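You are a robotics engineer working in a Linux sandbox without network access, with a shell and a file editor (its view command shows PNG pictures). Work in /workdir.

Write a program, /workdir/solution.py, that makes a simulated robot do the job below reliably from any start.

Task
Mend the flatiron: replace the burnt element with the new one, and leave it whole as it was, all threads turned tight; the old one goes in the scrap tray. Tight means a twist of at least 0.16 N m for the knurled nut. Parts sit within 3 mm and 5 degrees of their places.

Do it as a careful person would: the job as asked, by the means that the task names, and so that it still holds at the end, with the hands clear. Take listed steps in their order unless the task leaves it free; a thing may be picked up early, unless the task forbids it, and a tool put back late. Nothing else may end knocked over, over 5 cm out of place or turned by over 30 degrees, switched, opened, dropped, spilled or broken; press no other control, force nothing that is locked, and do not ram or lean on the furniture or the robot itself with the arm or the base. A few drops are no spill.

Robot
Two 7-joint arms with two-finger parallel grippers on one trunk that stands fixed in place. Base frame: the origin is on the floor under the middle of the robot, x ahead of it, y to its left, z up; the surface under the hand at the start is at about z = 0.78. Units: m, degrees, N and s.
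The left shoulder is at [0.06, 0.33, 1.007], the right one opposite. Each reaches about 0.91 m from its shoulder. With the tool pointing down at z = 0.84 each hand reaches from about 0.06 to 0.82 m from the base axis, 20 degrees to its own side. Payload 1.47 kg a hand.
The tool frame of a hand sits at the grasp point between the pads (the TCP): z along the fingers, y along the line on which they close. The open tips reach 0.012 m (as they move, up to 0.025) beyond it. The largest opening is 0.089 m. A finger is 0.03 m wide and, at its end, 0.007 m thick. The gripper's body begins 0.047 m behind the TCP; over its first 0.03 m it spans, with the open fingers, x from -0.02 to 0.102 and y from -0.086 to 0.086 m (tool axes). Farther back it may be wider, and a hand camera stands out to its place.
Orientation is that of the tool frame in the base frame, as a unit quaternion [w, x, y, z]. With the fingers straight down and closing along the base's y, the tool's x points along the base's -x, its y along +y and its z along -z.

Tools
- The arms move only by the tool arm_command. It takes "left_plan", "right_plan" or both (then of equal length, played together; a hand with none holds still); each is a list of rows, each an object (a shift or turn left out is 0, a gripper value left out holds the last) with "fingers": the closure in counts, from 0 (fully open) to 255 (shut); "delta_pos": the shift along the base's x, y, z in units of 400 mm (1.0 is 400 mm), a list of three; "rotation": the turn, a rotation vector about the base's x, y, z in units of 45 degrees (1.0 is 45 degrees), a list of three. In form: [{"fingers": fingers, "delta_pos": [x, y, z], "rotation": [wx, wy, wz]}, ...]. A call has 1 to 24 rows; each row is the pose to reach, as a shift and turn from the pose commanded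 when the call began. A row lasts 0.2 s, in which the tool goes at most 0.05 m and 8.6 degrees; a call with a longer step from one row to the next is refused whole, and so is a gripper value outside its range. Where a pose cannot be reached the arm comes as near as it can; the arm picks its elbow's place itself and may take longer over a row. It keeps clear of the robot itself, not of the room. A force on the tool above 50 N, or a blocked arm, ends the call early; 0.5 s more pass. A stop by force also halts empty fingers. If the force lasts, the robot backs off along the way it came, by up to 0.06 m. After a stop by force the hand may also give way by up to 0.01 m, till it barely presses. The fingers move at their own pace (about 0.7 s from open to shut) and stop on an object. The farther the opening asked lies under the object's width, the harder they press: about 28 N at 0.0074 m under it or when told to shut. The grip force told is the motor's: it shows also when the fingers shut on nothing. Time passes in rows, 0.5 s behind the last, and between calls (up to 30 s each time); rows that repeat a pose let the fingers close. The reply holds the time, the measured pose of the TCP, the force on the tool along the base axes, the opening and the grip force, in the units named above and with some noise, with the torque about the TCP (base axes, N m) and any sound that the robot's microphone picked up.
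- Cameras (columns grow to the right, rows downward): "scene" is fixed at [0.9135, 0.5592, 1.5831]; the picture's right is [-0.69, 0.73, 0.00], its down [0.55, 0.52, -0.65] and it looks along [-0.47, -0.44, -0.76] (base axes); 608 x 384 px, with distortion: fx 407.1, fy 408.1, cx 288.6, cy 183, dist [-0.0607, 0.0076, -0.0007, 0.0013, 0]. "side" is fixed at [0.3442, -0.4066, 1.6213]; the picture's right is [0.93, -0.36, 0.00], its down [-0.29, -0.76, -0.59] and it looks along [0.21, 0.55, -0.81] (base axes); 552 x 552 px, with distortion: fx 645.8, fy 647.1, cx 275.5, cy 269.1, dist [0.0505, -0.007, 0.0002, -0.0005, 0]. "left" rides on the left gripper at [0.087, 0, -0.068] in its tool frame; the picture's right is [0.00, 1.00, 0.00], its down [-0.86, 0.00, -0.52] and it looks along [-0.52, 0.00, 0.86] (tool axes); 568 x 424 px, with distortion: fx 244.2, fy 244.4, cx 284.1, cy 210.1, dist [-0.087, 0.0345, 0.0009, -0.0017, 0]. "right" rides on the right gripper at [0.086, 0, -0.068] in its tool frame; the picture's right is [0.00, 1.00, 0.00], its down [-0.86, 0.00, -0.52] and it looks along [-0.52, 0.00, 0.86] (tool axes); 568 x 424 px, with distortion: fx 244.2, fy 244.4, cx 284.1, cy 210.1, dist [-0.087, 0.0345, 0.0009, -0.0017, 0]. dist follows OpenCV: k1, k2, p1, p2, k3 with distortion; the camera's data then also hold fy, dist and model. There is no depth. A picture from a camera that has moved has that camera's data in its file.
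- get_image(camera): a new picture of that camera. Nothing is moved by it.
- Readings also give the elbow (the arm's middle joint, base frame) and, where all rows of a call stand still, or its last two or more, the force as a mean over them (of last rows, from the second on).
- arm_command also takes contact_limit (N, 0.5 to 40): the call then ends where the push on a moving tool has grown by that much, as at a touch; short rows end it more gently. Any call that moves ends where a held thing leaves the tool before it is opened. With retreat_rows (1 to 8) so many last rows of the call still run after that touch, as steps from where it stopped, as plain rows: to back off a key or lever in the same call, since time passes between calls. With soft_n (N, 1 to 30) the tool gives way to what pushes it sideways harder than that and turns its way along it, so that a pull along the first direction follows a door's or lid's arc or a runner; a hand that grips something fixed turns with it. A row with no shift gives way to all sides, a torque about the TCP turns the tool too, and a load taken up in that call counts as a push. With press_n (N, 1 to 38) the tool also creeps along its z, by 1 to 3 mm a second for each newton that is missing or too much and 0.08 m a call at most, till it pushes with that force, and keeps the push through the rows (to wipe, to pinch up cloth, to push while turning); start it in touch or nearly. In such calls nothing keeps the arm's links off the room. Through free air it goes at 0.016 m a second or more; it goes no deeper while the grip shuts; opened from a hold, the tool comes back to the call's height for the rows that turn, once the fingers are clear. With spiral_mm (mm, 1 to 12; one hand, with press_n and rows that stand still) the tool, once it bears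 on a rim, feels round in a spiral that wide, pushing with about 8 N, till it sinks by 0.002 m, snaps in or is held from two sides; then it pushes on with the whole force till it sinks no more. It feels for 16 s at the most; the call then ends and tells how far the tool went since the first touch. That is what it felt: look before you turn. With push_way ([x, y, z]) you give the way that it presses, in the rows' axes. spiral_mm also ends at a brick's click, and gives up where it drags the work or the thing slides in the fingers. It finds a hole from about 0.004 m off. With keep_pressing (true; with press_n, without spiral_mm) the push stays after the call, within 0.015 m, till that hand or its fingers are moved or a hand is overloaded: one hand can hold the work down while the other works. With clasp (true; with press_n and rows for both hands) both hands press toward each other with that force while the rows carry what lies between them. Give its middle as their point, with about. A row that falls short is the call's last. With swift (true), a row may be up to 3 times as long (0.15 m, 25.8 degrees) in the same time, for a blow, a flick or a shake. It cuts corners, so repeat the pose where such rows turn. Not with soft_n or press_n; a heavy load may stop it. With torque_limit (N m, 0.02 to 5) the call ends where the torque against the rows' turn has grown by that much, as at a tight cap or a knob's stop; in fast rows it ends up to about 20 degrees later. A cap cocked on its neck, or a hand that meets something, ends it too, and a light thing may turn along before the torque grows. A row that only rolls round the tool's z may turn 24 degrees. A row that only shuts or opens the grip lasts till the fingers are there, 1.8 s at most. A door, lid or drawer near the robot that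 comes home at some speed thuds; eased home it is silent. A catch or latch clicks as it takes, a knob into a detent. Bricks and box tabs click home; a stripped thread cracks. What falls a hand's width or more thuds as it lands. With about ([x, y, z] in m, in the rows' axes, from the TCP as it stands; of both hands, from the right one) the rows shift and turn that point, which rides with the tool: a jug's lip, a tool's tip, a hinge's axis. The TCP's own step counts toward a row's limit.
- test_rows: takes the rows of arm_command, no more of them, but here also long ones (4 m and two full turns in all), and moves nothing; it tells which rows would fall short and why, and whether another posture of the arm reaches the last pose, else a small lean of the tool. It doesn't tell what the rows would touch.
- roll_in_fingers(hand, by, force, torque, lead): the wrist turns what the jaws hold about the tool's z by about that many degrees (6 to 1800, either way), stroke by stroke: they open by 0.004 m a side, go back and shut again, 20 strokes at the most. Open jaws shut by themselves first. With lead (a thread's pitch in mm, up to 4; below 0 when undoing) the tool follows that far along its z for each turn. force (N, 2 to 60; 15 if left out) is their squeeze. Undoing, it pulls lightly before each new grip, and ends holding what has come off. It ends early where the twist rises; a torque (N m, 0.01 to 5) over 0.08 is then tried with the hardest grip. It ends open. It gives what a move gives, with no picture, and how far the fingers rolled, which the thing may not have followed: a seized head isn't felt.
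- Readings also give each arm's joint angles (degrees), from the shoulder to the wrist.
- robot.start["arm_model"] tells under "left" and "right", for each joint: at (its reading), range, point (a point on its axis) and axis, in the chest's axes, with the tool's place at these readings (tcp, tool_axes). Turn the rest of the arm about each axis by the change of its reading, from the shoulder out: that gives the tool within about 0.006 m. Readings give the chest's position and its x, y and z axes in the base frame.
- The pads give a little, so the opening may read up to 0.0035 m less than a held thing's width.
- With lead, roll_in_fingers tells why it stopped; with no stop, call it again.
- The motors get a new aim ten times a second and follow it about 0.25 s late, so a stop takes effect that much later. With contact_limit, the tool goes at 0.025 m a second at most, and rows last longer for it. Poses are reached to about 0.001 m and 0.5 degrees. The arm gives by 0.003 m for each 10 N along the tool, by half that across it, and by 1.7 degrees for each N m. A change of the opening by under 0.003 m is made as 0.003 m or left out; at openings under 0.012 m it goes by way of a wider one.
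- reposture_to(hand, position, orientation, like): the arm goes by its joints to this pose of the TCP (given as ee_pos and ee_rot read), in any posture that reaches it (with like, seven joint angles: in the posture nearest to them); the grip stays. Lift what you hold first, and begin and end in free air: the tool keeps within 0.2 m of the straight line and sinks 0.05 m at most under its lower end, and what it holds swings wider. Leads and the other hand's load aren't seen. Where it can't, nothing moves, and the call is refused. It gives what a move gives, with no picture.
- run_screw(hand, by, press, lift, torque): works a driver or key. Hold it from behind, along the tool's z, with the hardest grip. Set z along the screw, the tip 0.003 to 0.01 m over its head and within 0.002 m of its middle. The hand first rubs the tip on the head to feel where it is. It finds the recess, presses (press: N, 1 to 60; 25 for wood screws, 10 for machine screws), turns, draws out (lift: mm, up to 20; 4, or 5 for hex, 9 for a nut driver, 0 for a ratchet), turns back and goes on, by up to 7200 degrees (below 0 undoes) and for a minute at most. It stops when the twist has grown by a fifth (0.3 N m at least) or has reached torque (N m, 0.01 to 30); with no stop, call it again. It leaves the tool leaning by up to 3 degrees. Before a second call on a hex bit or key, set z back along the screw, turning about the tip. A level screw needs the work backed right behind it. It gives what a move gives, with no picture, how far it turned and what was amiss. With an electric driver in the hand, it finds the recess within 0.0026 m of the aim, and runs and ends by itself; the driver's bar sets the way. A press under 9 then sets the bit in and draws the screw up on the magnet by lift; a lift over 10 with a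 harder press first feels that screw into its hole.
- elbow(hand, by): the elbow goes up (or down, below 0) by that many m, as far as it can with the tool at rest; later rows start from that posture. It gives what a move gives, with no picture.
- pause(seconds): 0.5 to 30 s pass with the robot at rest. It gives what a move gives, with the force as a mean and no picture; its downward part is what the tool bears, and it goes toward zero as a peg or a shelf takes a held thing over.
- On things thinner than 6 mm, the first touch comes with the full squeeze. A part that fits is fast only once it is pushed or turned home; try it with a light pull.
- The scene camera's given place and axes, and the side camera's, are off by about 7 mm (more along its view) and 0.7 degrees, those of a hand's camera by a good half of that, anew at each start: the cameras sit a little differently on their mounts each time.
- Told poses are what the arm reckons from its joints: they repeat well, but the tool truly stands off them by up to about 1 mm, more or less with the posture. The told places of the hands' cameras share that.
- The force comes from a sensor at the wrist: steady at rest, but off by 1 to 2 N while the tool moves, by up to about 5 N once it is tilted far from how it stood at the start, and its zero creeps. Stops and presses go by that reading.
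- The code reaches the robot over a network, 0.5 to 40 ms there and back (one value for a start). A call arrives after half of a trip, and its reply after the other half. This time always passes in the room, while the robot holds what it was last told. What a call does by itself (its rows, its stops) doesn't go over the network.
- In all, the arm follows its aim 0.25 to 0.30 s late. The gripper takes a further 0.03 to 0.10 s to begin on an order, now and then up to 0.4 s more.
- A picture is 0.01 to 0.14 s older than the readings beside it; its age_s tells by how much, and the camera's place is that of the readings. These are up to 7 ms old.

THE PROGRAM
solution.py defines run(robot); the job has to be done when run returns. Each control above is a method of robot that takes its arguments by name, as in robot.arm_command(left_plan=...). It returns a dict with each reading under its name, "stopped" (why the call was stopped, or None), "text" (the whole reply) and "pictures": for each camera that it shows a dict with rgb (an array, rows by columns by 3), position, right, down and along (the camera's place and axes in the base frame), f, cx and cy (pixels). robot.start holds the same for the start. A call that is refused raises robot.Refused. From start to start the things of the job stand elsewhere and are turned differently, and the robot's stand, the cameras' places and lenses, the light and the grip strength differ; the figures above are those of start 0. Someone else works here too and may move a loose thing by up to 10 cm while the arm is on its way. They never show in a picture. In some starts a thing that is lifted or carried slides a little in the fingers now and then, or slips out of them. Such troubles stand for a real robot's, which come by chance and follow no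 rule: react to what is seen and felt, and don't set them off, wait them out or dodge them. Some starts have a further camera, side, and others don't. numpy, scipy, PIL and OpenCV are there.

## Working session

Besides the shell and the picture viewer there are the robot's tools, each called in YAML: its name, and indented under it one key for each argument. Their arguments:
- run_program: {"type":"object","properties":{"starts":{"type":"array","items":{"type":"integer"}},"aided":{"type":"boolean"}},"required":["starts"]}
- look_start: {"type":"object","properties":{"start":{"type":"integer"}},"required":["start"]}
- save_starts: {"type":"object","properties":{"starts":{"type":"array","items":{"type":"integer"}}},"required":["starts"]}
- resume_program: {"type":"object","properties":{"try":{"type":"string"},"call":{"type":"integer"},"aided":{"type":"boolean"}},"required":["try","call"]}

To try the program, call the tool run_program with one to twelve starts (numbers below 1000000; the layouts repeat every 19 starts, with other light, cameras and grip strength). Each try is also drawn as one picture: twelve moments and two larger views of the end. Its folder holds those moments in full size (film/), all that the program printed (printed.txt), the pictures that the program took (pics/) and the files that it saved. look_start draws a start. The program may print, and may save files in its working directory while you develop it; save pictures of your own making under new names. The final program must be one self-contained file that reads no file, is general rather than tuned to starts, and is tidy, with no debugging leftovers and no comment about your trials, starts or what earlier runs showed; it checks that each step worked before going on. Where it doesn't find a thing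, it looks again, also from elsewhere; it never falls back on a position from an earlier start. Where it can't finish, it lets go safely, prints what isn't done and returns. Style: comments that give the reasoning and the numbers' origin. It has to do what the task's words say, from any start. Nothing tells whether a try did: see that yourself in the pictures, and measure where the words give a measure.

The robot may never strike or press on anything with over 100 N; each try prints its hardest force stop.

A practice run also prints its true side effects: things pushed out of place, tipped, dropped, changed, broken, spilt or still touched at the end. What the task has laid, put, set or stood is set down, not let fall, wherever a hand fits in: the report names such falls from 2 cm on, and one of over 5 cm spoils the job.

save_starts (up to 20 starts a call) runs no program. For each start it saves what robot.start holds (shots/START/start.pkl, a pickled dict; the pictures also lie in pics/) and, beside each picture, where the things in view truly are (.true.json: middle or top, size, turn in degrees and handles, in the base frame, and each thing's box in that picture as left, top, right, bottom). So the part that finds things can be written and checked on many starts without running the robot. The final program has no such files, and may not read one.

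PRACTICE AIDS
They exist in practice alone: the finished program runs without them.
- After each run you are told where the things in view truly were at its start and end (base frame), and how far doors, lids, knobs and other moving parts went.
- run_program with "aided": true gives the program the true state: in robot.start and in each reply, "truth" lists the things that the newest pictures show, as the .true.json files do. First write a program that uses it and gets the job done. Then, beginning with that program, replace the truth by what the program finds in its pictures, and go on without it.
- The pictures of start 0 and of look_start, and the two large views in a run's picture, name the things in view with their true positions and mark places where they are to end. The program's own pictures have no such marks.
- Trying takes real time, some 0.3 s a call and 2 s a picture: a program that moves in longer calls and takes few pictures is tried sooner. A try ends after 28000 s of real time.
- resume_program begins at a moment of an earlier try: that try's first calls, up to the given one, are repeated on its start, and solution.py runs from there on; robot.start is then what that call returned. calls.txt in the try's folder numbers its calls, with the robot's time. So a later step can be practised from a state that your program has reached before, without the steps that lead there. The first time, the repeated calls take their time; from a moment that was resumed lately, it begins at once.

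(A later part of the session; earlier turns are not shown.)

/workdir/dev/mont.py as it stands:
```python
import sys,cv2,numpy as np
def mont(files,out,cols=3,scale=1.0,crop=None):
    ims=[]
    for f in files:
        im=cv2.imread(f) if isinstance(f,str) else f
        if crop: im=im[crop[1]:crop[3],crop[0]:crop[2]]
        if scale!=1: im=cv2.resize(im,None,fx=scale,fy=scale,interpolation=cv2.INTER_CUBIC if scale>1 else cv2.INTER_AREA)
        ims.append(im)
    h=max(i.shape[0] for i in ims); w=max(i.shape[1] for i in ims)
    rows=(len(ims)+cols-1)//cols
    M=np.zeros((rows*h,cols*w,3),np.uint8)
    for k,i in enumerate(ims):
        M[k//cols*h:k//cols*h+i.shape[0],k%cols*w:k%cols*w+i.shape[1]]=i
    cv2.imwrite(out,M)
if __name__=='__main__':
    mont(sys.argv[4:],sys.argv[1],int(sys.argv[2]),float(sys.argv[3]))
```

```bash
cd /workdir && cat src/d_vision.py src/f_table.py
```

```text
# ---------------------------------------------------------------- pictures

def finger_solids(opening):
    """The fingers and the gripper's body in the hand's frame, a little oversize."""
    half = opening / 2 / MM
    tip = 13 * np.clip((half - 20) / 24, 0, 1) ** 2 - 26  # the tips draw back as they open
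    solids = [prism(box(-22, 22, -75, 75), 46, 90)]
    for side in (np.array([1, 1, 1]), np.array([1, -1, 1])):
        pad = prism(box(-13, 13, half - 0.5, half + 9), tip, tip + 40, box(-15, 15, half - 0.5, half + 17))
        link = prism(box(-19, 19, half - 1, half + 25), tip + 35, 70, box(-22, 22, 0, 75))
        solids += [pad * side, link * side]
    return [points * MM for points in solids]


def told_pose(picture):
    pose = shift(picture["position"])
    pose[:3, :3] = Rotation.from_matrix(np.array([picture[k] for k in ("right", "down", "along")]).T).as_matrix()
    return pose


class Lens:
    """How a camera truly sits on its mount: a pose in the told camera's frame."""

    def __init__(self):
        self.error = np.eye(4)


class View:
    """One picture, with the pose and opening of the hand that took it."""

    def __init__(self, picture, told, lens, hand, opening):
        self.image = picture["rgb"].astype(np.float32)
        pixels = self.image[::4, ::4].reshape(-1, 3)
        order = np.argsort(pixels.min(axis=1))
        # The table is the largest bright, colourless thing in view; glints lie above it.
        self.white = np.median(pixels[order[len(order) * 75 // 100:len(order) * 92 // 100]], axis=0) + 1
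        self.focal = np.array([picture["f"], picture["fy"]])
        self.centre = np.array([picture["cx"], picture["cy"]])
        self.dist = picture["dist"]
        self.told, self.lens, self.hand = told, lens, hand
        self.fingers = [planes_of(points) for points in finger_solids(opening)]
        self.slack = np.eye(4)  # this posture's own error, found along with a fit

    @property
    def pose(self):
        return self.told @ self.lens.error @ self.slack

    def project(self, points):
        p = carry(inv(self.pose), points)
        x, y = (p[..., k] / np.maximum(p[..., 2], 1e-3) for k in (0, 1))
        k1, k2, p1, p2, k3 = self.dist
        r2 = np.minimum(x * x + y * y, 3)  # the lens model folds back beyond the picture
        radial = 1 + r2 * (k1 + r2 * (k2 + r2 * k3))
        u = x * radial + 2 * p1 * x * y + p2 * (r2 + 2 * x * x)
        v = y * radial + 2 * p2 * x * y + p1 * (r2 + 2 * y * y)
        return np.stack([u, v], -1) * self.focal + self.centre

    def shows(self, points, things=()):
        """Which points lie inside the picture, and neither behind the fingers nor these things."""
        pixels = self.project(points)
        seen = ((pixels > 3) & (pixels < np.array(self.image.shape[1::-1]) - 4)).all(axis=-1)
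        for solids, pose in [(self.fingers, self.hand)] + [(t.shape.solids, t.pose) for t in things]:
            back = inv(pose)
            seen[seen] = ~hidden_by(solids, carry(back, points[seen]), carry(back, self.pose[:3, 3]))
        return seen

    def read(self, pixels):
        return cv2.remap(self.image, pixels.astype(np.float32), None, cv2.INTER_LINEAR,
                         borderMode=cv2.BORDER_REPLICATE)

    def from_above(self, xs, ys, z):
        """The picture redrawn on the level z (rows along x), and a weight that says how well
        each cell is seen: 0 behind the fingers, else the pixels that fall on it."""
        coarse = np.meshgrid(*[v.reshape(-1, 2).mean(1) for v in (xs, ys)], [z], indexing="ij")
        cells = np.stack(coarse, -1)[:, :, 0]
        rays = cells - self.pose[:3, 3]
        seen = self.shows(cells.reshape(-1, 3)).reshape(cells.shape[:2])
        weight = cv2.erode(seen * (-rays[..., 2] / norm(rays) ** 3), np.ones((3, 3)))
        pixels, weight = (cv2.resize(a.astype(np.float32), None, fx=2, fy=2)
                          for a in (self.project(cells), weight))
        return self.read(pixels), weight


class Thing:
    """A shape at a pose. `doubt` is how far a fit may move it: mm along, then degrees about
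    its own axes (one standard deviation)."""

    def __init__(self, shape, pose, doubt=(0, 0, 0, 0, 0, 0)):
        self.shape, self.pose, self.doubt = shape, pose, doubt
        self.score = self.seen = 0.0

    def edges(self, view, others=()):
        points, along, outward, kind, weight = self.shape.facing(carry(inv(self.pose), view.pose[:3, 3]))
        points, R = carry(self.pose, points), self.pose[:3, :3]
        keep = view.shows(points, [other for other in others if other is not self])
        return points[keep], along[keep] @ R.T, outward[keep] @ R.T, kind[keep], weight[keep]

    def tone(self, views, others=()):
        """How well its colours agree with the pictures, from 0 to 1."""
        colours, points = zip(*self.shape.patches)
        points, agreed = carry(self.pose, points), []
        for view in views:
            pixels = view.read(view.project(points)[None])[0] / view.white
            agreed += [likeness(pixels[k], colours[k]) for k in np.flatnonzero(view.shows(points, [self, *others]))]
        return float(np.mean(agreed)) if agreed else 0.5


def half_clear(brightness):
    """The step in grey levels that counts as half an edge: 12 % of the light, plus the grain."""
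    return 0.12 * brightness + 5


def match_edges(view, points, along, outward, kind, reach):
    """For each model point, the nearest clear edge across it, within about `reach` (m).

    Returns its offset and the search width in pixels, its clearness (0 to 1), and the
    offset's change per m that the point moves."""
    pixels = view.project(points)
    slopes = np.stack([view.project(points + 1e-5 * axis) - pixels for axis in (X, Y, Z)], -1) / 1e-5
    tangent = unit(np.einsum("nij,nj->ni", slopes, along))
    normal = tangent[:, ::-1] * [1, -1]
    normal *= np.where(np.einsum("ni,nij,nj->n", normal, slopes, outward) < 0, -1, 1)[:, None]
    gain = np.einsum("ni,nij->nj", normal, slopes)
    width = np.clip(reach * norm(gain), 1.0, 10)
    steps = np.arange(-2 * np.ceil(width.max()) - 2, 2 * np.ceil(width.max()) + 2.1, 0.5)
    across = pixels[:, None] + steps[:, None] * normal[:, None]
    profile = sum(view.read(across + k * tangent[:, None]) for k in (-1, 0, 1)) / 3
    before, here, after = profile[:, :-4], profile[:, 2:-2], profile[:, 4:]
    rise = after - before
    response = np.choose(kind[:, None], [norm(rise) / np.sqrt(3), rise.mean(-1), -rise.mean(-1),
                                         (after + before - 2 * here).mean(-1)])
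    left, mid, right = response[:, :-2], response[:, 1:-1], response[:, 2:]
    offset = steps[3:-3] + 0.25 * (left - right) / np.minimum(left - 2 * mid + right, -1e-3)
    contrast = np.maximum(mid, 0) / half_clear(here[:, 1:-1].mean(-1))
    clear = np.where((mid >= left) & (mid > right), contrast ** 2 / (1 + contrast ** 2), 0)
    best = np.arange(len(points)), (clear * np.exp(-0.5 * (offset / width[:, None]) ** 2)).argmax(1)
    return offset[best], width, clear[best], gain


def fit(things, views, reach=4 * MM, others=(), lens_doubt=(0, 0, 0, 0, 0, 0), rounds=8):
    """Move the things (and, given lens_doubt, the camera on its mount) till the edges agree.

    Gauss-Newton on the offsets across the edges. Each thing gets a score from 0 to 1, the
    share of its edges in view that the pictures bear out, and the count of those in view."""
    arm_doubt = (0.4, 0.4, 0.3, 0.05, 0.05, 0.05) if len(views) > 1 else (0,) * 6
    doubt = np.array([t.doubt for t in things] + [arm_doubt] * len(views) + [lens_doubt], float)
    scale = (doubt * [MM, MM, MM, *np.radians([1, 1, 1])]).ravel()
    moved = np.zeros(len(scale))  # in standard deviations
    for width in np.geomspace(reach, 0.4 * MM, rounds - 2).tolist() + [0.4 * MM] * 2:
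        normal, pull = np.eye(len(scale)), -moved
        for i, thing in enumerate(things):
            agreed = thing.seen = 0.0
            for j, view in enumerate(views):
                points, along, outward, kind, weight = thing.edges(view, [*things, *others])
                if len(points) == 0:
                    continue
                offset, window, clear, gain = match_edges(view, points, along, outward, kind, width)
                rows = np.zeros((len(points), len(scale)))
                for k, frame, sign in ((i, thing.pose, 1), (len(things) + j, view.pose, -1),
                                       (len(doubt) - 1, view.pose, -1)):
                    lever = np.cross(points - frame[:3, 3], gain)
                    rows[:, 6 * k:6 * k + 6] = sign * np.c_[gain @ frame[:3, :3], lever @ frame[:3, :3]]
                rows *= scale
                trust = weight * clear / (1 + (offset / (0.7 * window)) ** 2) ** 2 / window ** 2
                normal += rows.T @ (rows * trust[:, None])
                pull = pull + rows.T @ (offset * trust)
                agreed += (weight * clear * np.exp(-0.5 * offset ** 2)).sum()
                thing.seen += weight.sum()
            thing.score = agreed / max(thing.seen, 1e-9)
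        step = np.linalg.solve(normal, pull)
        moved += step
        changes = [shift(s[:3]) @ turn(np.degrees(s[3:])) for s in (step * scale).reshape(-1, 6)]
        for thing, change in zip(things, changes):
            thing.pose = thing.pose @ change
        for view, change in zip(views, changes[len(things):]):
            view.slack = view.slack @ change
        views[0].lens.error = views[0].lens.error @ changes[-1]
    for view in views:
        view.slack = np.eye(4)
    return things[0]


def tint_of(rgb):
    """Log brightness and two log colour ratios."""
    r, g, b = np.moveaxis(np.log(np.asarray(rgb, np.float32) + 0.03), -1, 0)
    return np.stack([(r + g + b) / 3, r - g, g - b], -1)


def likeness(rgb, colour):
    """How like a colour these pixels are, from 0 to 1. Brightness counts for less than hue,
    since shade and sheen change it."""
    aim = tint_of(colour)
    spread = np.r_[0.45, 0.1 + 0.4 * np.abs(aim[1:])].astype(np.float32)
    return np.exp(-0.5 * (((tint_of(rgb) - aim) / spread) ** 2).sum(-1))


def grain_of(image):
    """Edge strength and direction per cell, as a complex number with the angle doubled."""
    scale = half_clear(cv2.blur(image.mean(-1), (3, 3)))[..., None]
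    slope = (cv2.Sobel(image, -1, 0, 1) + 1j * cv2.Sobel(image, -1, 1, 0)) / (4 * scale)
    grain = (slope ** 2).mean(-1)
    return grain / (1 + np.abs(grain))


def search(shape, views, area, z, count=3, yaws=range(0, 360, 6)):
    """The likeliest places for a shape that stands at height z with its origin inside
    area (x0, x1, y0, y1): its edges and colours are slid over the views, seen from above."""
    cell = 3 * MM
    rim = int(norm(shape.corners[:, :2]).max() / cell) + 2
    size = [int((area[k + 1] - area[k]) / cell) + 1 for k in (0, 2)]
    xs, ys = (area[2 * k] + cell * (np.arange(2 * (size[k] + 2 * rim)) / 2 - rim - 0.25) for k in (0, 1))
    layers = {}

    def layer(height, colour=None):
        key = round(height / (8 * MM))
        if key not in layers:
            layers[key] = [view.from_above(xs, ys, z + height) for view in views]
        if (key, colour) not in layers:
            maps = [w * (likeness(cv2.blur(im, (3, 3)) / view.white, colour) if colour else grain_of(im))
                    for view, (im, w) in zip(views, layers[key])]
            mean = sum(maps) / (sum(w for _, w in layers[key]) + 1e-6)
            layers[key, colour] = [cv2.GaussianBlur(np.float32(part), (0, 0), 1.5)[::2, ::2].copy()
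                                   for part in (mean.real, mean.imag)]
        return layers[key, colour]

    def under(image, point):
        i, j = np.round(point[:2] / cell).astype(int) + rim
        return image[i:i + size[0], j:j + size[1]]

    points, along, _, _, weight = shape.facing(100 * Z)
    chosen = np.searchsorted(np.cumsum(weight), (np.arange(70) + 0.5) / 70 * weight.sum())
    scores = []
    for yaw in yaws:
        T = turn(yaw * Z)
        edges, colours = np.zeros((2, *size), np.float32)
        for point, (ax, ay, _) in zip(carry(T, points[chosen]), carry(T, along[chosen])):
            real, imag = layer(point[2])
            edges += under(real, point) * float(ay * ay - ax * ax)
            edges -= under(imag, point) * float(2 * ax * ay)
        for colour, point in shape.patches:
            colours += under(layer(point[2], colour)[0], carry(T, point))
        scores.append(edges / 70 * (0.1 + colours / len(shape.patches)))
    scores, yaws, found = np.array(scores), np.array(yaws), []
    for _ in range(count):
        k, i, j = np.unravel_index(scores.argmax(), scores.shape)
        found.append(flat(area[0] + i * cell, area[2] + j * cell, z, yaws[k]))
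        scores[np.abs(wrap(yaws - yaws[k])) < 15, max(i - 4, 0):i + 5, max(j - 4, 0):j + 5] = -1
    return found


def square(pose, half):
    x, y = pose[:2, 3]
    return x - half, x + half, y - half, y + half


def best_fit(shape, guesses, doubt, views, others=(), reach=4 * MM):
    """The best of the fits from these guesses, and from around it: like edges side by side
    (the element's wires, a rim and its shadow) can catch a single fit."""
    def attempt(pose):
        return fit([Thing(shape, pose, doubt)], views, reach, others)

    def merit(thing):
        return thing.score * (0.5 + thing.tone(views, others)) * thing.seen / (thing.seen + 15)

    best = max(map(attempt, guesses), key=merit)
    nudges = [shift(s[:3] * MM) @ turn(s[3:]) for s in np.r_[np.diag(doubt), -np.diag(doubt)]
              if np.abs(s).max() >= 3]
    for _ in range(3):
        rival = max([attempt(best.pose @ nudge) for nudge in nudges], key=merit, default=best)
        if merit(rival) < merit(best) + 0.02:
            break
        best = rival
    return best


# ---------------------------------------------------------------- room on the table

TABLE = 0.78
WORK_AREA = (0.33, 0.93, -0.42, 0.72)
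DEPTH = 0.28  # the strip behind the front edge that the job's things use; clutter stands beyond


def lattice(x0, x1, y0, y1, z):
    xs, ys = (np.linspace(a, b, int((b - a) / 14) + 2) for a, b in ((x0, x1), (y0, y1)))
    return np.stack(np.meshgrid(xs, ys, [z]), -1).reshape(-1, 3) * MM


# The hand's underside, half open: finger tips, knuckles, body, camera.
UNDERSIDE = np.r_[lattice(-15, 15, -38, 38, -23), lattice(-22, 22, -60, 60, 8),
                  lattice(-25, 25, -80, 80, 40), lattice(-40, 110, -40, 40, 45)]


class Table:
    """Where the table is bare, as a grid seen from above."""
    CELL = 2.5 * MM

    def __init__(self, views, mat, element):
        self.xs, self.ys = (WORK_AREA[k] + self.CELL * np.arange(
            2 * int((WORK_AREA[k + 1] - WORK_AREA[k]) / self.CELL / 2)) for k in (0, 2))
        layers = [(image / view.white, weight) for view in views
                  for image, weight in [view.from_above(self.xs, self.ys, TABLE)]]
        # Tall things hide the table from some sides, so one clear sight of it is enough.
        # The median takes out the seams and veins of the top.
        self.bare = np.any([(likeness(cv2.medianBlur(image, 5), (0.95, 0.95, 0.95)) > 0.55) & (weight > 1.5)
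                            for image, weight in layers], axis=0)
        greys = np.array([np.where(weight > 0, image.mean(-1), np.nan) for image, weight in layers])
        mat_front = carry(mat.pose, mat.shape.corners)[:, 0].min()
        middle = np.abs(self.ys - mat.pose[1, 3] - 0.1) < 0.3
        self.front = self.rim(greys[:, :, middle], self.xs, self.xs < mat_front + 0.02, 1)
        strip = (self.xs > self.front) & (self.xs < self.front + DEPTH)
        self.left = self.rim(greys[:, strip].transpose(0, 2, 1), self.ys, self.ys > element.pose[1, 3] + 0.03, -1)
        self.bare[self.xs > self.front + DEPTH] = False

    @staticmethod
    def rim(greys, positions, allowed, inward):
        """The straight line across the first axis where the views agree that the bright top ends."""
        steps = inward * np.log((greys[:, 4:] + 0.05) / (greys[:, :-4] + 0.05))
        seen = np.isfinite(steps)
        strength = np.clip(np.nan_to_num(steps), -0.15, 0.15).sum((0, 2)) / (seen.sum((0, 2)) + 100)
        return positions[2:-2][np.argmax(np.where(allowed[2:-2], cv2.blur(strength, (1, 3)).ravel(), -1))]

    def cells(self, points):
        index = np.round((points[..., :2] - [self.xs[0], self.ys[0]]) / self.CELL).astype(int)
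        return np.clip(index, 0, np.array(self.bare.shape) - 1)

    def at(self, grid, points):
        index = self.cells(points)
        return grid[index[..., 0], index[..., 1]]

    def heights(self, things, margin=0.0):
        """The tops of these things, spread sideways by the margin."""
        grid = np.zeros(self.bare.shape, np.float32)
        hulls = [carry(thing.pose, points) for thing in things for points in thing.shape.hulls]
        for points in sorted(hulls, key=lambda p: p[:, 2].max()):
            outline = cv2.convexHull(self.cells(points)[:, ::-1].astype(np.int32))
            cv2.fillConvexPoly(grid, outline, float(points[:, 2].max()))
        width = 2 * round(margin / self.CELL) + 1
        return cv2.dilate(grid, cv2.getStructuringElement(cv2.MORPH_ELLIPSE, (width, width)))

    def clears(self, hand_poses, heights):
        """Whether the hand stays above these heights, for each of its poses."""
        points = np.einsum("...ij,nj->...ni", hand_poses[..., :3, :3], UNDERSIDE) + hand_poses[..., None, :3, 3]
        return (points[..., 2] > self.at(heights, points)).all(axis=-1)

    def spots(self, part, hand, things, home, gap, overhang, stretch):
        """Poses on the bare table for a part, handiest first: `gap` from all things, at most
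        `overhang` over the edge, with room for the hand, and in reach at carrying height
        (with `stretch`, just above the table)."""
        outside = (self.xs < self.front + 0.01)[:, None] | (self.ys > self.left - 0.01)
        free = (self.bare | outside) & (self.heights(things) == 0)
        room = cv2.distanceTransform(free.astype(np.uint8), cv2.DIST_L2, 3) * self.CELL
        corners = part.shape.corners[:, :2]
        outline = corners[ConvexHull(corners).vertices]
        rim = np.concatenate([np.linspace(a, b, int(norm(b - a) / 0.012) + 1, endpoint=False)
                              for a, b in zip(outline, np.roll(outline, -1, axis=0))])
        footprint = level(np.r_[rim, rim * 0.5], 0)
        places = np.stack(np.meshgrid(self.xs[::3], self.ys[::3], [TABLE]), -1).reshape(-1, 3)
        places = places[(self.at(room, places) > gap) & (places[:, 0] > self.front + 0.025)
                        & (places[:, 1] < self.left - 0.025)]
        heights, poses, costs = self.heights(things, 8 * MM), [], []
        heights[self.xs > self.front + DEPTH + 0.03] = np.inf
        for yaw in range(0, 360, 10):
            points = places[:, None] + carry(turn(yaw * Z), footprint)
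            space = self.at(room, points).min(axis=1)
            over = np.maximum(self.front - points[..., 0].min(1), points[..., 1].max(1) - self.left)
            good = np.flatnonzero((space >= gap) & (over <= overhang))
            T = np.tile(turn(yaw * Z), (len(good), 1, 1))
            T[:, :3, 3] = places[good]
            high = T @ part.grip
            high[:, 2, 3] = high[:, 2, 3] + 0.04 if stretch else part.carry_height
            usable = hand.reaches(high) & self.clears(T @ part.grip, heights)
            poses.append(T[usable])
            costs.append((norm(places[good] - home[:3, 3]) + 0.0005 * abs(wrap(yaw - yaw_of(home)))
                          - 4 * np.minimum(space[good], 0.02) + 4 * np.maximum(over[good], -0.02))[usable])
        return np.concatenate(poses)[np.argsort(np.concatenate(costs))]

    def plan(self, parts, hand, things, home, needed):
        """A spot for each part, such that the hand also keeps room at the `needed` poses."""
        for gap, overhang, stretch in ((14, -10, 0), (10, 0, 0), (8, 15, 0), (8, 15, 1), (6, 30, 1), (3, 40, 1)):
            for skip in (0, 0.15, 0.4, 0.7, 0.95):  # if the first part's spot blocks the rest, vary it
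                placed, reserved = [], list(needed)
                for part in parts:
                    steady = part.shape in (HOOD, PLATE)  # these are broad enough to overhang
                    options = self.spots(part, hand, [*things, *placed], home, gap * MM,
                                         (overhang if steady else -8) * MM, stretch)
                    options = options[0 if placed else int(skip * len(options)):]
                    for pose in options[::len(options) // 150 + 1]:
                        thing = Thing(part.shape, pose)
                        if self.clears(np.array(reserved), self.heights([thing], 8 * MM)).all():
                            placed.append(thing)
                            reserved.append(pose @ part.grip)
                            break
                    else:
                        break
                if len(placed) == len(parts):
                    return [thing.pose for thing in placed]
                if not placed:
                    break
        raise Trouble("there is no room on the table for the parts")
```

```bash
cd /workdir && cat dev/log.py dev/lg.sh dev/dv.py dev/ed.py dev/smoke.py; ls runs
```

```text
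# ======== development logging (not part of the final program) ========
import pickle, time, traceback
np.set_printoptions(suppress=True, precision=2, linewidth=220)
_L = open('log.txt', 'w'); _S = {'t': 0, 'n': 0, 'truth': [], 'd': 0, 'job': None}
def _log(*a): print('%6.1f' % _S['t'], '  ' * _S['d'], *a, file=_L, flush=True)
def _ps(T):
    e = Rotation.from_matrix(T[:3, :3]).as_euler('ZYX', degrees=True)
    return '(%.1f %.1f %.1f | %.1f %.1f %.1f)' % (*(T[:3, 3] * 1000), *e)
_print = print
def print(*a, **k):
    _print(*a, **k)
    if 'file' not in k: _print('%6.1f' % _S['t'], 'PRINT', *a, file=_L, flush=True)
_note = Hand.note
def note(self, r):
    _S['t'] = r['time_s']; self.reply = r
    if r.get('truth') is not None: _S['truth'] = r['truth']['things'] if isinstance(r['truth'], dict) else r['truth']
    aim = getattr(self, 'aim', np.eye(4))
    try: return _note(self, r)
    finally:
        s = self.side
        if not r.get('pictures') or s not in r['pictures']:
            _log('  .', _ps(self.pose), 'lag', ((self.pose - aim)[:3, 3] * 1000).round(1), 'F', np.array(r[s + '_force']), 'tz', self.twist, 'op %.1f' % (self.opening * 1000), r[s + '_grasp_force'],
                 'q', np.array(r[s + '_joint angles']).round().astype(int)[[0, 2, 6]], (self.stopped or '')[:110].replace('(left hand)', ''),
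                 *[l for l in r.get('text', '').split('\n') if 'sound' in l or 'heard' in l or 'short' in l])
Hand.note = note
_look = Hand.look
def look(self):
    robot, before, got = self.robot, self.pose, []
    class Spy:
        def get_image(_, **k): got.append(robot.get_image(**k)); return got[0]
    self.robot = Spy(); v = _look(self); self.robot = robot; r = got[0]; _S['n'] += 1; v.n = _S['n']
    if r.get('truth') is not None: _S['truth'] = r['truth']['things'] if isinstance(r['truth'], dict) else r['truth']
    pic = dict(r['pictures'][self.side]); pic['rgb'] = cv2.imencode('.png', pic['rgb'])[1]
    j = _S['job']
    pickle.dump({'pic': pic, 'hand': v.hand, 'told': v.told, 'opening': self.opening, 'truth': _S['truth'], 'lens': self.lens.error, 't': _S['t'],
                 'iron': j.iron.pose, 'stack': [(p.shape.name, p.seat.copy()) for p in j.stack], 'aside': [(p.shape.name, p.pose) for p in j.aside],
                 'held': j.held and (j.held.shape.name, j.hold)}, open('v%03d.pkl' % v.n, 'wb'))
    _log('look', v.n); return v
Hand.look = look
_NAMES = {'iron': ('flatiron base', 10, 59), 'hood': ('chrome hood', 10, 20), 'handle': ('red flatiron handle', -9, 35), 'nut': ('knurled nut', 0, 6),
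          'pressure plate': ('plate', 18, 10), 'new element': ('new element', 8.5, 8), 'burnt element': ('burnt', 8.5, 8), 'scrap tray': ('scrap tray', 0, 11), 'mat': ('mat', 0, 2)}
def _err(t):
    n, x, z = _NAMES[t.shape.name]; c = carry(t.pose, [x * MM, 0, z * MM])
    T = sorted([u for u in _S['truth'] if n in u['name'] and 'centre' in u], key=lambda u: norm(c - u['centre']))
    return 'ERR %s yaw %.1f tilt %s' % (((c - T[0]['centre']) * 1000).round(1), wrap(yaw_of(t.pose) - T[0]['yaw']), T[0].get('tilt')) if T else ''
_best = best_fit
def best_fit(shape, guesses, doubt, views, others=(), reach=4 * MM):
    t = _best(shape, guesses, doubt, views, others, reach)
    _log('FIT', t.shape.name, [v.n for v in views], 'g%d score %.2f tone %.2f seen %d' % (len(guesses), t.score, t.tone(views, others), t.seen), _ps(t.pose), _err(t)); return t
def _wrap(name, after=None):
    f = getattr(Job, name)
    def g(self, *a, **k):
        _S['job'] = self
        _log(name.upper(), *[x.shape.name for x in a[:1] if isinstance(x, Thing)]); _S['d'] += 1; c = time.process_time()
        try:
            r = f(self, *a, **k)
            if after: _log('=>', after(self, r), 'cpu %.1f' % (time.process_time() - c))
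            return r
        finally: _S['d'] -= 1
    setattr(Job, name, g)
for _n in 'hunt find grasp release pick lay mount transfer unscrew fasten withdraw'.split(): _wrap(_n)
_wrap('calibrate', lambda j, r: 'lens %s iron %s %.2f %.2f %s' % (_ps(j.hand.lens.error), _ps(j.iron.pose), j.iron.score, j.mat.score, _err(j.iron)))
_wrap('measure_hold', lambda j, r: 'hold - nominal ' + _ps(j.held.grip @ j.hold))
_wrap('prepare', lambda j, r: 'front %.3f left %.3f ' % (j.table.front, j.table.left) + ' '.join(_ps(p.spot) for p in j.stack[1:]))
for _n in 'screw_on tighten draw_in'.split(): _wrap(_n, lambda j, r: r)
_run = run
def run(robot):
    try: _run(robot)
    except Exception: _log(traceback.format_exc()); _print(traceback.format_exc()[-900:])
    _print('end t', _S['t'], 'pictures', _S['n'])
#!/bin/bash
# lg.sh run t0 t1 : compact log lines
awk -v a=$2 -v b=$3 '$1>=a && $1<=b' /workdir/runs/$1/log.txt | sed -E 's/ +/ /g; s/stopped in row ([0-9]+) : the (force|torque|held).*/STOP\1 \2/; s/\[ /[/g; s/ q \[[^]]*\]//' | cut -c1-${4:-150}
import pickle,glob,json,time,sys,os
sys.path.insert(0,'/workdir/dev')
for _f in sorted(glob.glob('/workdir/src/[a-g]_*.py')): exec(compile(open(_f).read(),_f,'exec'))
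from mont import mont
np.set_printoptions(suppress=True,precision=3,linewidth=200)
def load(f,lens):
    d=pickle.load(open(f if f.endswith('.pkl') else f+'.pkl','rb'))
    H=np.eye(4); H[:3,:3]=d['R']; H[:3,3]=d['pos']; H=H@turn(180*X)
    v=View(d['pic'],told_pose(d['pic']),lens,H,d['opening']); v.truth=d.get('truth'); v.name=f; v.opening=d['opening']
    if isinstance(v.truth,dict): v.truth=v.truth['things']
    return v
def tr(v,name):
    T=v.truth if hasattr(v,'truth') else v
    return [t for t in T if t['name']==name]
def ps(T):
    e=Rotation.from_matrix(T[:3,:3]).as_euler('ZYX',degrees=True)
    return '(%.2f %.2f %.2f | %.2f %.2f %.2f)'%(*(T[:3,3]*1000),*e)
def draw(v,things,sc=3,others=(),crop=True,pad=20):
    im=cv2.resize(v.image.astype(np.uint8)[...,::-1].copy(),None,fx=sc,fy=sc,interpolation=cv2.INTER_CUBIC); allp=[]
    for t in things:
        p,a,o,k,w=t.edges(v,[*things,*others])
        if not len(p): continue
        off,wd,cl,g=match_edges(v,p,a,o,k,0.4*MM); uv=v.project(p); allp.append(uv)
        for u,d,c in zip(uv,off,cl):
            col=(0,255,0) if abs(d)<0.5 and c>0.3 else (0,255,255) if abs(d)<1.2 and c>0.3 else (0,0,255)
            cv2.circle(im,tuple(np.round(((u+0.5)*sc-0.5)*16).astype(int)),18,col,-1,cv2.LINE_AA,4)
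    if crop and allp:
        a=np.concatenate(allp); lo=np.maximum(a.min(0)-pad,0).astype(int)*sc; hi=(a.max(0)+pad).astype(int)*sc
        im=im[lo[1]:hi[1],lo[0]:hi[0]]
    return im
def ortho(v,T,x0,x1,y0,y1,z,res,grid=10):
    # part frame, mm. cols: x, rows: -y
    xs=np.arange(x0,x1,res); ys=np.arange(y1,y0,-res); Xg,Yg=np.meshgrid(xs,ys)
    P=carry(T,np.stack([Xg,Yg,np.full_like(Xg,z)],-1)*MM)
    im=cv2.remap(v.image,v.project(P).astype(np.float32),None,cv2.INTER_CUBIC).clip(0,255).astype(np.uint8)[...,::-1].copy()
    if grid:
        for x in np.arange(np.ceil(x0/grid)*grid,x1,grid):
            for y in np.arange(np.ceil(y0/grid)*grid,y1,grid):
                cv2.circle(im,(int(round((x-x0)/res)),int(round((y1-y)/res))),3 if x%50==0 and y%50==0 else 1,(255,128,0),-1)
    return im
SH={s.name:s for s in (BASE,PLATE,HOOD,HANDLE,NUT,NEW,BURNT,TRAY,MAT)}
def lv(run,n):
    d=pickle.load(open('/workdir/runs/%s/v%03d.pkl'%(run,n),'rb')); p=dict(d['pic']); p['rgb']=cv2.imdecode(p['rgb'],1)
    lens=Lens(); lens.error=d['lens']; v=View(p,told_pose(p),lens,d['hand'],d['opening']); v.d=d; v.truth=d['truth']; v.n=n
    if 'told' in d: v.told=d['told']
    sh=Shape('iron').add(BASE,np.eye(4)); names=[n for n,_ in d['stack']]
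    for n_,seat in d['stack'][names.index('hood') if 'hood' in names else 0:]: sh.add(SH[n_],seat)
    v.iron=Thing(sh,d['iron'],(3,3,.2,0,0,2)); v.aside=[Thing(SH[n_],T,(3,3,.5,.5,.5,3)) for n_,T in d['aside'] if not(d['held'] and n_==d['held'][0] and n_!='nut')]
    v.held=d['held'] and Thing(SH[d['held'][0]],d['hand']@d['held'][1],(3,.5,3,.7,4,1))
    return v
def sub(f,a,b):
    f='/workdir/src/'+f if '/' not in f else f
    s=open(f).read(); assert s.count(a)>=1,(f,a); open(f,'w').write(s.replace(a,b,1))
# dry run of the job's logic against a fake robot: ideal motion, fits that always agree
import pickle,sys,os
os.chdir('/tmp'); exec(open('/workdir/solution.py').read().split('# ======== development')[0])
S=int(sys.argv[1]); st=pickle.load(open('/workdir/runs/010_start%d/start.pkl'%S,'rb'))
pics=[pickle.load(open('/workdir/runs/010_start%d/%s.pkl'%(S,n),'rb')) for n in 's0 s1 c2 c1 c0 e0 e1'.split()]
class R:
    class Refused(Exception): pass
    def __init__(s): s.start=st; s.r=dict(st); s.n=0; s.t=0; s.tw=0
    def rep(s,stop=None): s.r['stopped']=stop; return dict(s.r)
    def get_image(s,camera):
        r=s.rep(); d=pics[min(s.n,6)]; r['pictures']={'left':d['pic']}
        if s.n<7:
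            H[0].pose[:3,3]=d['pos']
        s.n+=1; return r
    def reposture_to(s,hand,position,orientation,like):
        s.r[hand+'_ee_pos']=position; s.r[hand+'_ee_rot']=orientation; s.t+=2.5; return s.rep()
    def arm_command(s,left_plan=None,right_plan=None,**k):
        h='left' if left_plan else 'right'; P=left_plan or right_plan; assert len(P)<=24
        row=P[-1]; d=np.array(row.get('delta_pos',[0,0,0]))*.4; stop=None
        s.t+=max(.2*len(P),norm(d)/.025 if 'contact_limit' in k else 0)+.5
        if 'contact_limit' in k and abs(d[2]+.013)<1e-4: d[2]=-.005; stop='force'
        if 'contact_limit' in k and k['contact_limit']==4 and abs(d[2]+.009)<1e-4: d[2]=-.005; stop='force'
        if 'contact_limit' in k and k['contact_limit']==4 and abs(d[2]+.0074)<1e-4: d[2]=-.0034; stop='force'
        if 'torque_limit' in k and abs(d[2])<1e-6: stop='torque'
        s.r[h+'_ee_pos']=np.array(s.r[h+'_ee_pos'])+d; w,x,y,z=s.r[h+'_ee_rot']
        x,y,z,w=(Rotation.from_rotvec(np.array(row.get('rotation',[0,0,0]))*45,degrees=True)*Rotation.from_quat([x,y,z,w])).as_quat(); s.r[h+'_ee_rot']=[w,x,y,z]
        if 'fingers' in row: s.r['left_opening']=(252.5-row['fingers'])/2820 if row['fingers']<255 else W[0]; s.tw=s.tw+.05 if row['fingers']==255 else 0; s.r['left_ft_torque']=[0,0,s.tw]
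        return s.rep(stop)
W=[0]; _g=Job.grasp
def g(self,part,pose): W[0]=part.width; print('  grasp',part.shape.name,'%.0f s'%self.robot.t,'spare %.3f'%self.hand.spare(pose)); _g(self,part,pose)
Job.grasp=g; _m=Job.match
def m(self,thing,guesses,views,*a,**k):
    if self.table is None and len(views)==2 and self.robot.n<=5: return _m(self,thing,guesses,views,*a,**k)
    thing.pose=guesses[0]; return True
Job.match=m
H=[0]; _l=Hand.look
def l(self):
    H[0]=self; v=_l(self)
    if self.robot.n>7: v.hand=self.pose
    return v
Hand.look=l
r=R(); run(r); print(r.t,r.n)
002_start0
003_start0
004_start0
005_start0
006_start0
007_start0
008_start0
009_start0
010_start1
010_start10
010_start11
010_start13
010_start14
010_start16
010_start17
010_start2
010_start3
010_start5
010_start6
010_start9
011_start0
011_start1
011_start10
011_start13
012_start0
012_start1
012_start10
012_start13
013_start0
013_start1
013_start10
013_start13
014_start10
```

```bash
cd /workdir && for r in 0 1 10 13; do echo == $r; grep -n -E "PRINT|TRANSFER|FASTEN|WITHDRAW" runs/013_start$r/log.txt | sed -E 's/ +/ /g' | cut -c1-110 | tr '\n' ';' ; echo; done; cat runs/014_start10/x.txt | head -60
```

```text
== 0
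35: 59.0 TRANSFER nut;79: 145.0 TRANSFER nut;123: 223.8 TRANSFER handle;152: 249.0 TRANSFER hood;182: 277.6 TRANSFER pressure plate;214: 312.7 TRANSFER burnt element;249: 355.3 TRANSFER new element;287: 396.5 PRINT new element: it did not come to rest on its seat;339: 461.3 PRINT new element: it did not come to rest on its seat;374: 505.8 PRINT new element: it slipped out of the fingers;422: 561.7 TRANSFER pressure plate;467: 597.3 TRANSFER hood;510: 636.1 TRANSFER handle;554: 670.3 PRINT handle: it did not come to rest on its seat;612: 717.1 FASTEN nut;613: 717.1 TRANSFER nut;698: 822.2 FASTEN nut;699: 822.2 TRANSFER nut;771: 918.5 PRINT The flatiron is mended, and the burnt element is in the scrap tray.;772: 918.5 WITHDRAW;
== 1
35: 64.8 TRANSFER nut;79: 144.8 TRANSFER nut;123: 219.8 TRANSFER handle;152: 247.8 TRANSFER hood;182: 278.2 TRANSFER pressure plate;214: 314.6 TRANSFER burnt element;249: 357.7 TRANSFER new element;294: 402.1 TRANSFER pressure plate;336: 434.6 TRANSFER hood;379: 477.3 TRANSFER handle;422: 507.0 FASTEN nut;423: 507.0 TRANSFER nut;507: 609.9 FASTEN nut;508: 609.9 TRANSFER nut;584: 713.2 PRINT The flatiron is mended, and the burnt element is in the scrap tray.;585: 713.2 WITHDRAW;
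== 10
51: 75.4 TRANSFER nut;94: 155.8 TRANSFER nut;138: 233.4 TRANSFER handle;167: 260.1 TRANSFER hood;196: 290.8 TRANSFER pressure plate;228: 326.2 TRANSFER burnt element;264: 373.8 TRANSFER new element;334: 451.6 TRANSFER pressure plate;376: 482.5 TRANSFER hood;418: 523.8 TRANSFER handle;529: 599.7 PRINT handle: its holes did not find the studs;645: 681.7 PRINT handle: its holes did not find the studs;774: 774.6 PRINT handle: its holes did not find the studs;903: 870.6 PRINT handle: its holes did not find the studs;1033: 964.5 PRINT handle: its holes did not find the studs;1161:1057.0 PRINT handle: its holes did not find the studs;1162:1057.0 PRINT Stopped: the handle could not be put in its place. Not done: fitting the handle, screwing a ;1163:1057.0 WITHDRAW;
== 13
35: 64.4 TRANSFER nut;79: 145.3 TRANSFER nut;123: 221.5 TRANSFER handle;152: 245.4 TRANSFER hood;182: 275.1 TRANSFER pressure plate;213: 307.8 TRANSFER burnt element;248: 351.6 TRANSFER new element;295: 398.8 PRINT new element: it did not come to rest on its seat;345: 456.4 PRINT new element: it did not come to rest on its seat;405: 523.0 PRINT new element: it did not come to rest on its seat;468: 590.9 PRINT new element: it did not come to rest on its seat;531: 660.4 PRINT new element: it did not come to rest on its seat;591: 725.7 PRINT new element: it did not come to rest on its seat;592: 725.7 PRINT Stopped: the new element could not be put in its place. Not done: fitting the new element, fi;593: 725.7 WITHDRAW;
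swing err [ 0.  -0.1 -0.6] [ 0.24 -0.24  0.16] q [17.8, 19.4, 0.9, 93.2, -0.6, 67.3, -71.0]
down err [ 0.3 -0.2  0.7] [-0.16  0.    0.16] q [17.6, 19.8, 1.0, 94.0, -0.2, 66.1, -71.3]
x+1 err [-0.  -0.2  0.4] [-0.24  0.08  0.16] q [17.5, 19.9, 1.0, 94.0, -0.2, 66.2, -71.4]
x+1 err [-0.3 -0.2  0.4] [-0.24  0.08  0.16] q [17.5, 19.8, 1.0, 94.0, -0.2, 66.2, -71.4]
x+1 err [-0.5 -0.2  0.4] [-0.24  0.08  0.16] q [17.5, 19.8, 1.0, 94.0, -0.2, 66.2, -71.4]
x+1 err [-0.8 -0.2  0.4] [-0.24  0.08  0.16] q [17.5, 19.8, 1.0, 94.0, -0.2, 66.2, -71.4]
x+1 err [-0.3  0.5  0.6] [-0.24  0.08  0.16] q [17.5, 19.9, 0.9, 93.9, -0.2, 66.2, -71.5]
x-1 err [-0.2  0.5  0.6] [-0.24  0.08  0.16] q [17.5, 19.9, 1.0, 93.9, -0.2, 66.2, -71.5]
x-1 err [0.2 0.5 0.6] [-0.24  0.08  0.16] q [17.5, 19.9, 1.0, 93.9, -0.2, 66.2, -71.5]
x-1 err [-0.5 -0.1  0.3] [-0.24  0.08  0.16] q [17.5, 19.8, 1.0, 94.0, -0.2, 66.2, -71.4]
x-1 err [-0.1  0.   0.3] [-0.24  0.08  0.16] q [17.5, 19.9, 1.0, 94.0, -0.2, 66.2, -71.4]
x-1 err [ 0.1 -0.1  0.3] [-0.24  0.08  0.16] q [17.5, 19.9, 1.0, 94.0, -0.2, 66.2, -71.4]
yaw+1 err [ 0.1 -0.1  0.3] [-0.24  0.08  0.04] q [17.5, 19.9, 1.0, 94.0, -0.2, 66.2, -71.4]
yaw+1 err [0.1 0.  0.3] [-0.24  0.08 -0.08] q [17.5, 19.9, 1.0, 94.0, -0.2, 66.2, -71.4]
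yaw+1 err [0.1 0.  0.3] [-0.24  0.08 -0.2 ] q [17.5, 19.9, 1.0, 94.0, -0.2, 66.2, -71.4]
yaw+1 err [0.1 0.  0.3] [-0.24  0.08  0.17] q [17.6, 19.9, 0.9, 94.0, -0.1, 66.2, -70.9]
yaw+1 err [0.1 0.  0.3] [-0.24  0.08  0.05] q [17.6, 19.9, 0.9, 94.0, -0.1, 66.2, -70.9]
yaw-1 err [0.1 0.  0.3] [-0.24  0.08  0.17] q [17.6, 19.9, 0.9, 94.0, -0.1, 66.2, -70.9]
yaw-1 err [0.1 0.  0.3] [-0.24  0.08  0.29] q [17.6, 19.9, 0.9, 94.0, -0.1, 66.2, -70.9]
yaw-1 err [0.1 0.  0.3] [-0.24  0.08 -0.08] q [17.5, 19.9, 1.0, 94.0, -0.2, 66.2, -71.4]
yaw-1 err [0.1 0.  0.3] [-0.24  0.08  0.04] q [17.5, 19.9, 1.0, 94.0, -0.2, 66.2, -71.4]
yaw-1 err [0.1 0.  0.3] [-0.24  0.08  0.16] q [17.5, 19.9, 1.0, 94.0, -0.2, 66.2, -71.4]
rx+1 err [0.1 0.  0.3] [-0.36  0.08  0.16] q [17.5, 19.9, 1.0, 94.0, -0.2, 66.2, -71.4]
rx+1 err [ 0.  -0.1  0.3] [-0.08 -0.32  0.16] q [17.8, 19.7, 0.9, 94.3, -0.6, 65.9, -71.0]
rx+1 err [ 0.  -0.1  0.3] [-0.2  -0.32  0.16] q [17.8, 19.7, 0.9, 94.3, -0.6, 65.8, -71.0]
rx+1 err [ 0.2 -0.1  0.3] [0.01 0.16 0.08] q [17.9, 20.1, 0.9, 93.6, -0.9, 66.6, -70.9]
rx+1 err [ 0.1 -0.1  0.3] [-0.11  0.16  0.08] q [17.9, 20.1, 0.9, 93.6, -0.9, 66.6, -70.9]
rx-1 err [ 0.1 -0.1  0.3] [0.01 0.16 0.08] q [17.9, 20.1, 0.9, 93.6, -0.9, 66.6, -70.9]
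rx-1 err [ 0.1 -0.1  0.3] [0.13 0.16 0.08] q [17.9, 20.1, 0.9, 93.6, -0.9, 66.6, -70.9]
rx-1 err [ 0.1 -0.1  0.3] [0.25 0.16 0.08] q [17.9, 20.1, 0.9, 93.6, -0.9, 66.6, -70.9]
rx-1 err [0.  0.  0.3] [ 0.04 -0.32  0.16] q [17.7, 19.7, 0.9, 94.3, -0.6, 65.8, -71.0]
rx-1 err [0.1 0.1 0.2] [-0.24  0.08  0.16] q [17.5, 19.9, 1.0, 94.0, -0.2, 66.2, -71.4]
up err [-0.1  0.2  0. ] [-0.27  0.24  0.05] q [17.5, 19.5, 1.1, 93.2, -0.2, 67.3, -71.4]
  down err [ 0.3  0.  -0.3] [-0.27  0.24  0.05] q [17.4, 19.9, 1.1, 94.0, -0.2, 66.1, -71.4]
    probe err [ 0.3  0.  -0.3] [-0.27  0.24  0.05] q [17.4, 20.2, 1.1, 94.9, -0.2, 64.9, -71.4]
up err [-0.2  0.1 -0.1] [-0.11  0.03  0.07] q [17.1, 19.5, 1.2, 93.3, 0.0, 66.9, -71.6]
  down err [ 0.4 -0.1  0.1] [-0.03  0.11  0.07] q [17.1, 19.9, 1.2, 94.1, 0.0, 65.8, -71.6]
    probe err [ 0.3 -0.1 -0.5] [-0.11  0.03  0.07] q [17.1, 20.2, 1.3, 95.0, -0.1, 64.5, -71.6]
up err [ 0.  -0.2 -0.2] [-0.27  0.    0.18] q [17.2, 18.9, 1.4, 94.2, -0.1, 66.6, -71.4]
  down err [-0.2  0.4  0.1] [-0.19  0.08  0.18] q [17.1, 19.1, 1.5, 95.1, -0.1, 65.5, -71.4]
    probe err [0.2 0.2 0.1] [-0.27  0.    0.18] q [17.1, 19.6, 1.5, 95.9, -0.1, 64.3, -71.4]
up err [-0.2  0.2  0.2] [-0.17  0.12 -0.02] q [17.2, 19.4, 1.4, 93.3, -0.8, 67.3, -71.1]
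  down err [-0.  -0.2 -0.3] [-0.09  0.04 -0.02] q [17.2, 19.9, 1.4, 94.1, -0.8, 66.1, -71.0]
    probe err [-0.2  0.1 -0.1] [-0.09  0.04 -0.02] q [17.2, 20.2, 1.5, 95.0, -0.9, 64.9, -71.0]
up err [-0.2  0.5  0.1] [0.03 0.06 0.01] q [16.9, 19.5, 1.7, 93.3, -0.4, 67.1, -71.3]
  down err [0.1 0.5 0.2] [0.03 0.06 0.01] q [16.9, 19.8, 1.7, 94.1, -0.4, 66.0, -71.3]
    probe err [-0.   0.2 -0.2] [0.03 0.06 0.01] q [16.9, 20.2, 1.7, 95.0, -0.5, 64.7, -71.2]
up err [-0.3 -0.5 -0.1] [-0.08  0.02 -0.03] q [17.0, 19.4, 1.8, 93.4, -0.7, 67.3, -70.9]
  down err [-0.1 -0.4  0.4] [-0.   -0.06 -0.03] q [17.0, 19.7, 1.9, 94.3, -0.7, 66.1, -70.9]
    probe err [ 0.2  0.  -0.4] [-0.08  0.02 -0.03] q [16.9, 20.1, 1.9, 95.1, -0.8, 64.9, -70.9]
wiggle err [-0.3  0.3  0.4] [-0.04 -0.19 -0.13] q [17.1, 19.3, 1.9, 94.9, -1.3, 65.4, -70.3]
   pause err [-0.2  0.4  0.4] [-0.04 -0.19 -0.13] q [17.1, 19.3, 1.8, 94.9, -1.3, 65.4, -70.3]
wiggle err [ 0.1  0.4 -0.2] [ 0.17 -0.03 -0.18] q [16.6, 20.4, 2.0, 93.2, -0.7, 66.8, -70.9]
   pause err [0.2 0.4 0. ] [ 0.17 -0.03 -0.18] q [16.6, 20.4, 1.9, 93.2, -0.7, 66.8, -70.9]
wiggle err [-0.5  0.3  0.4] [-0.04 -0.08  0.29] q [16.4, 19.8, 2.1, 94.1, -0.4, 65.9, -71.1]
   pause err [-0.6  0.2  0.3] [-0.04 -0.08  0.29] q [16.4, 19.8, 2.0, 94.1, -0.4, 65.9, -71.1]
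wiggle err [-0.3  0.6 -0.1] [ 0.03 -0.05  0.2 ] q [16.7, 19.2, 2.1, 95.1, -1.2, 65.4, -70.8]
   pause err [-0.2  0.6 -0.1] [ 0.03 -0.05  0.2 ] q [16.8, 19.2, 2.1, 95.0, -1.2, 65.4, -70.8]
wiggle err [-0.1  0.9  0. ] [ 0.07 -0.18  0.16] q [16.5, 19.7, 2.3, 94.2, -0.7, 66.0, -70.9]
   pause err [-0.1  0.7  0. ] [ 0.07 -0.18  0.16] q [16.6, 19.7, 2.3, 94.2, -0.8, 66.0, -70.9]
```

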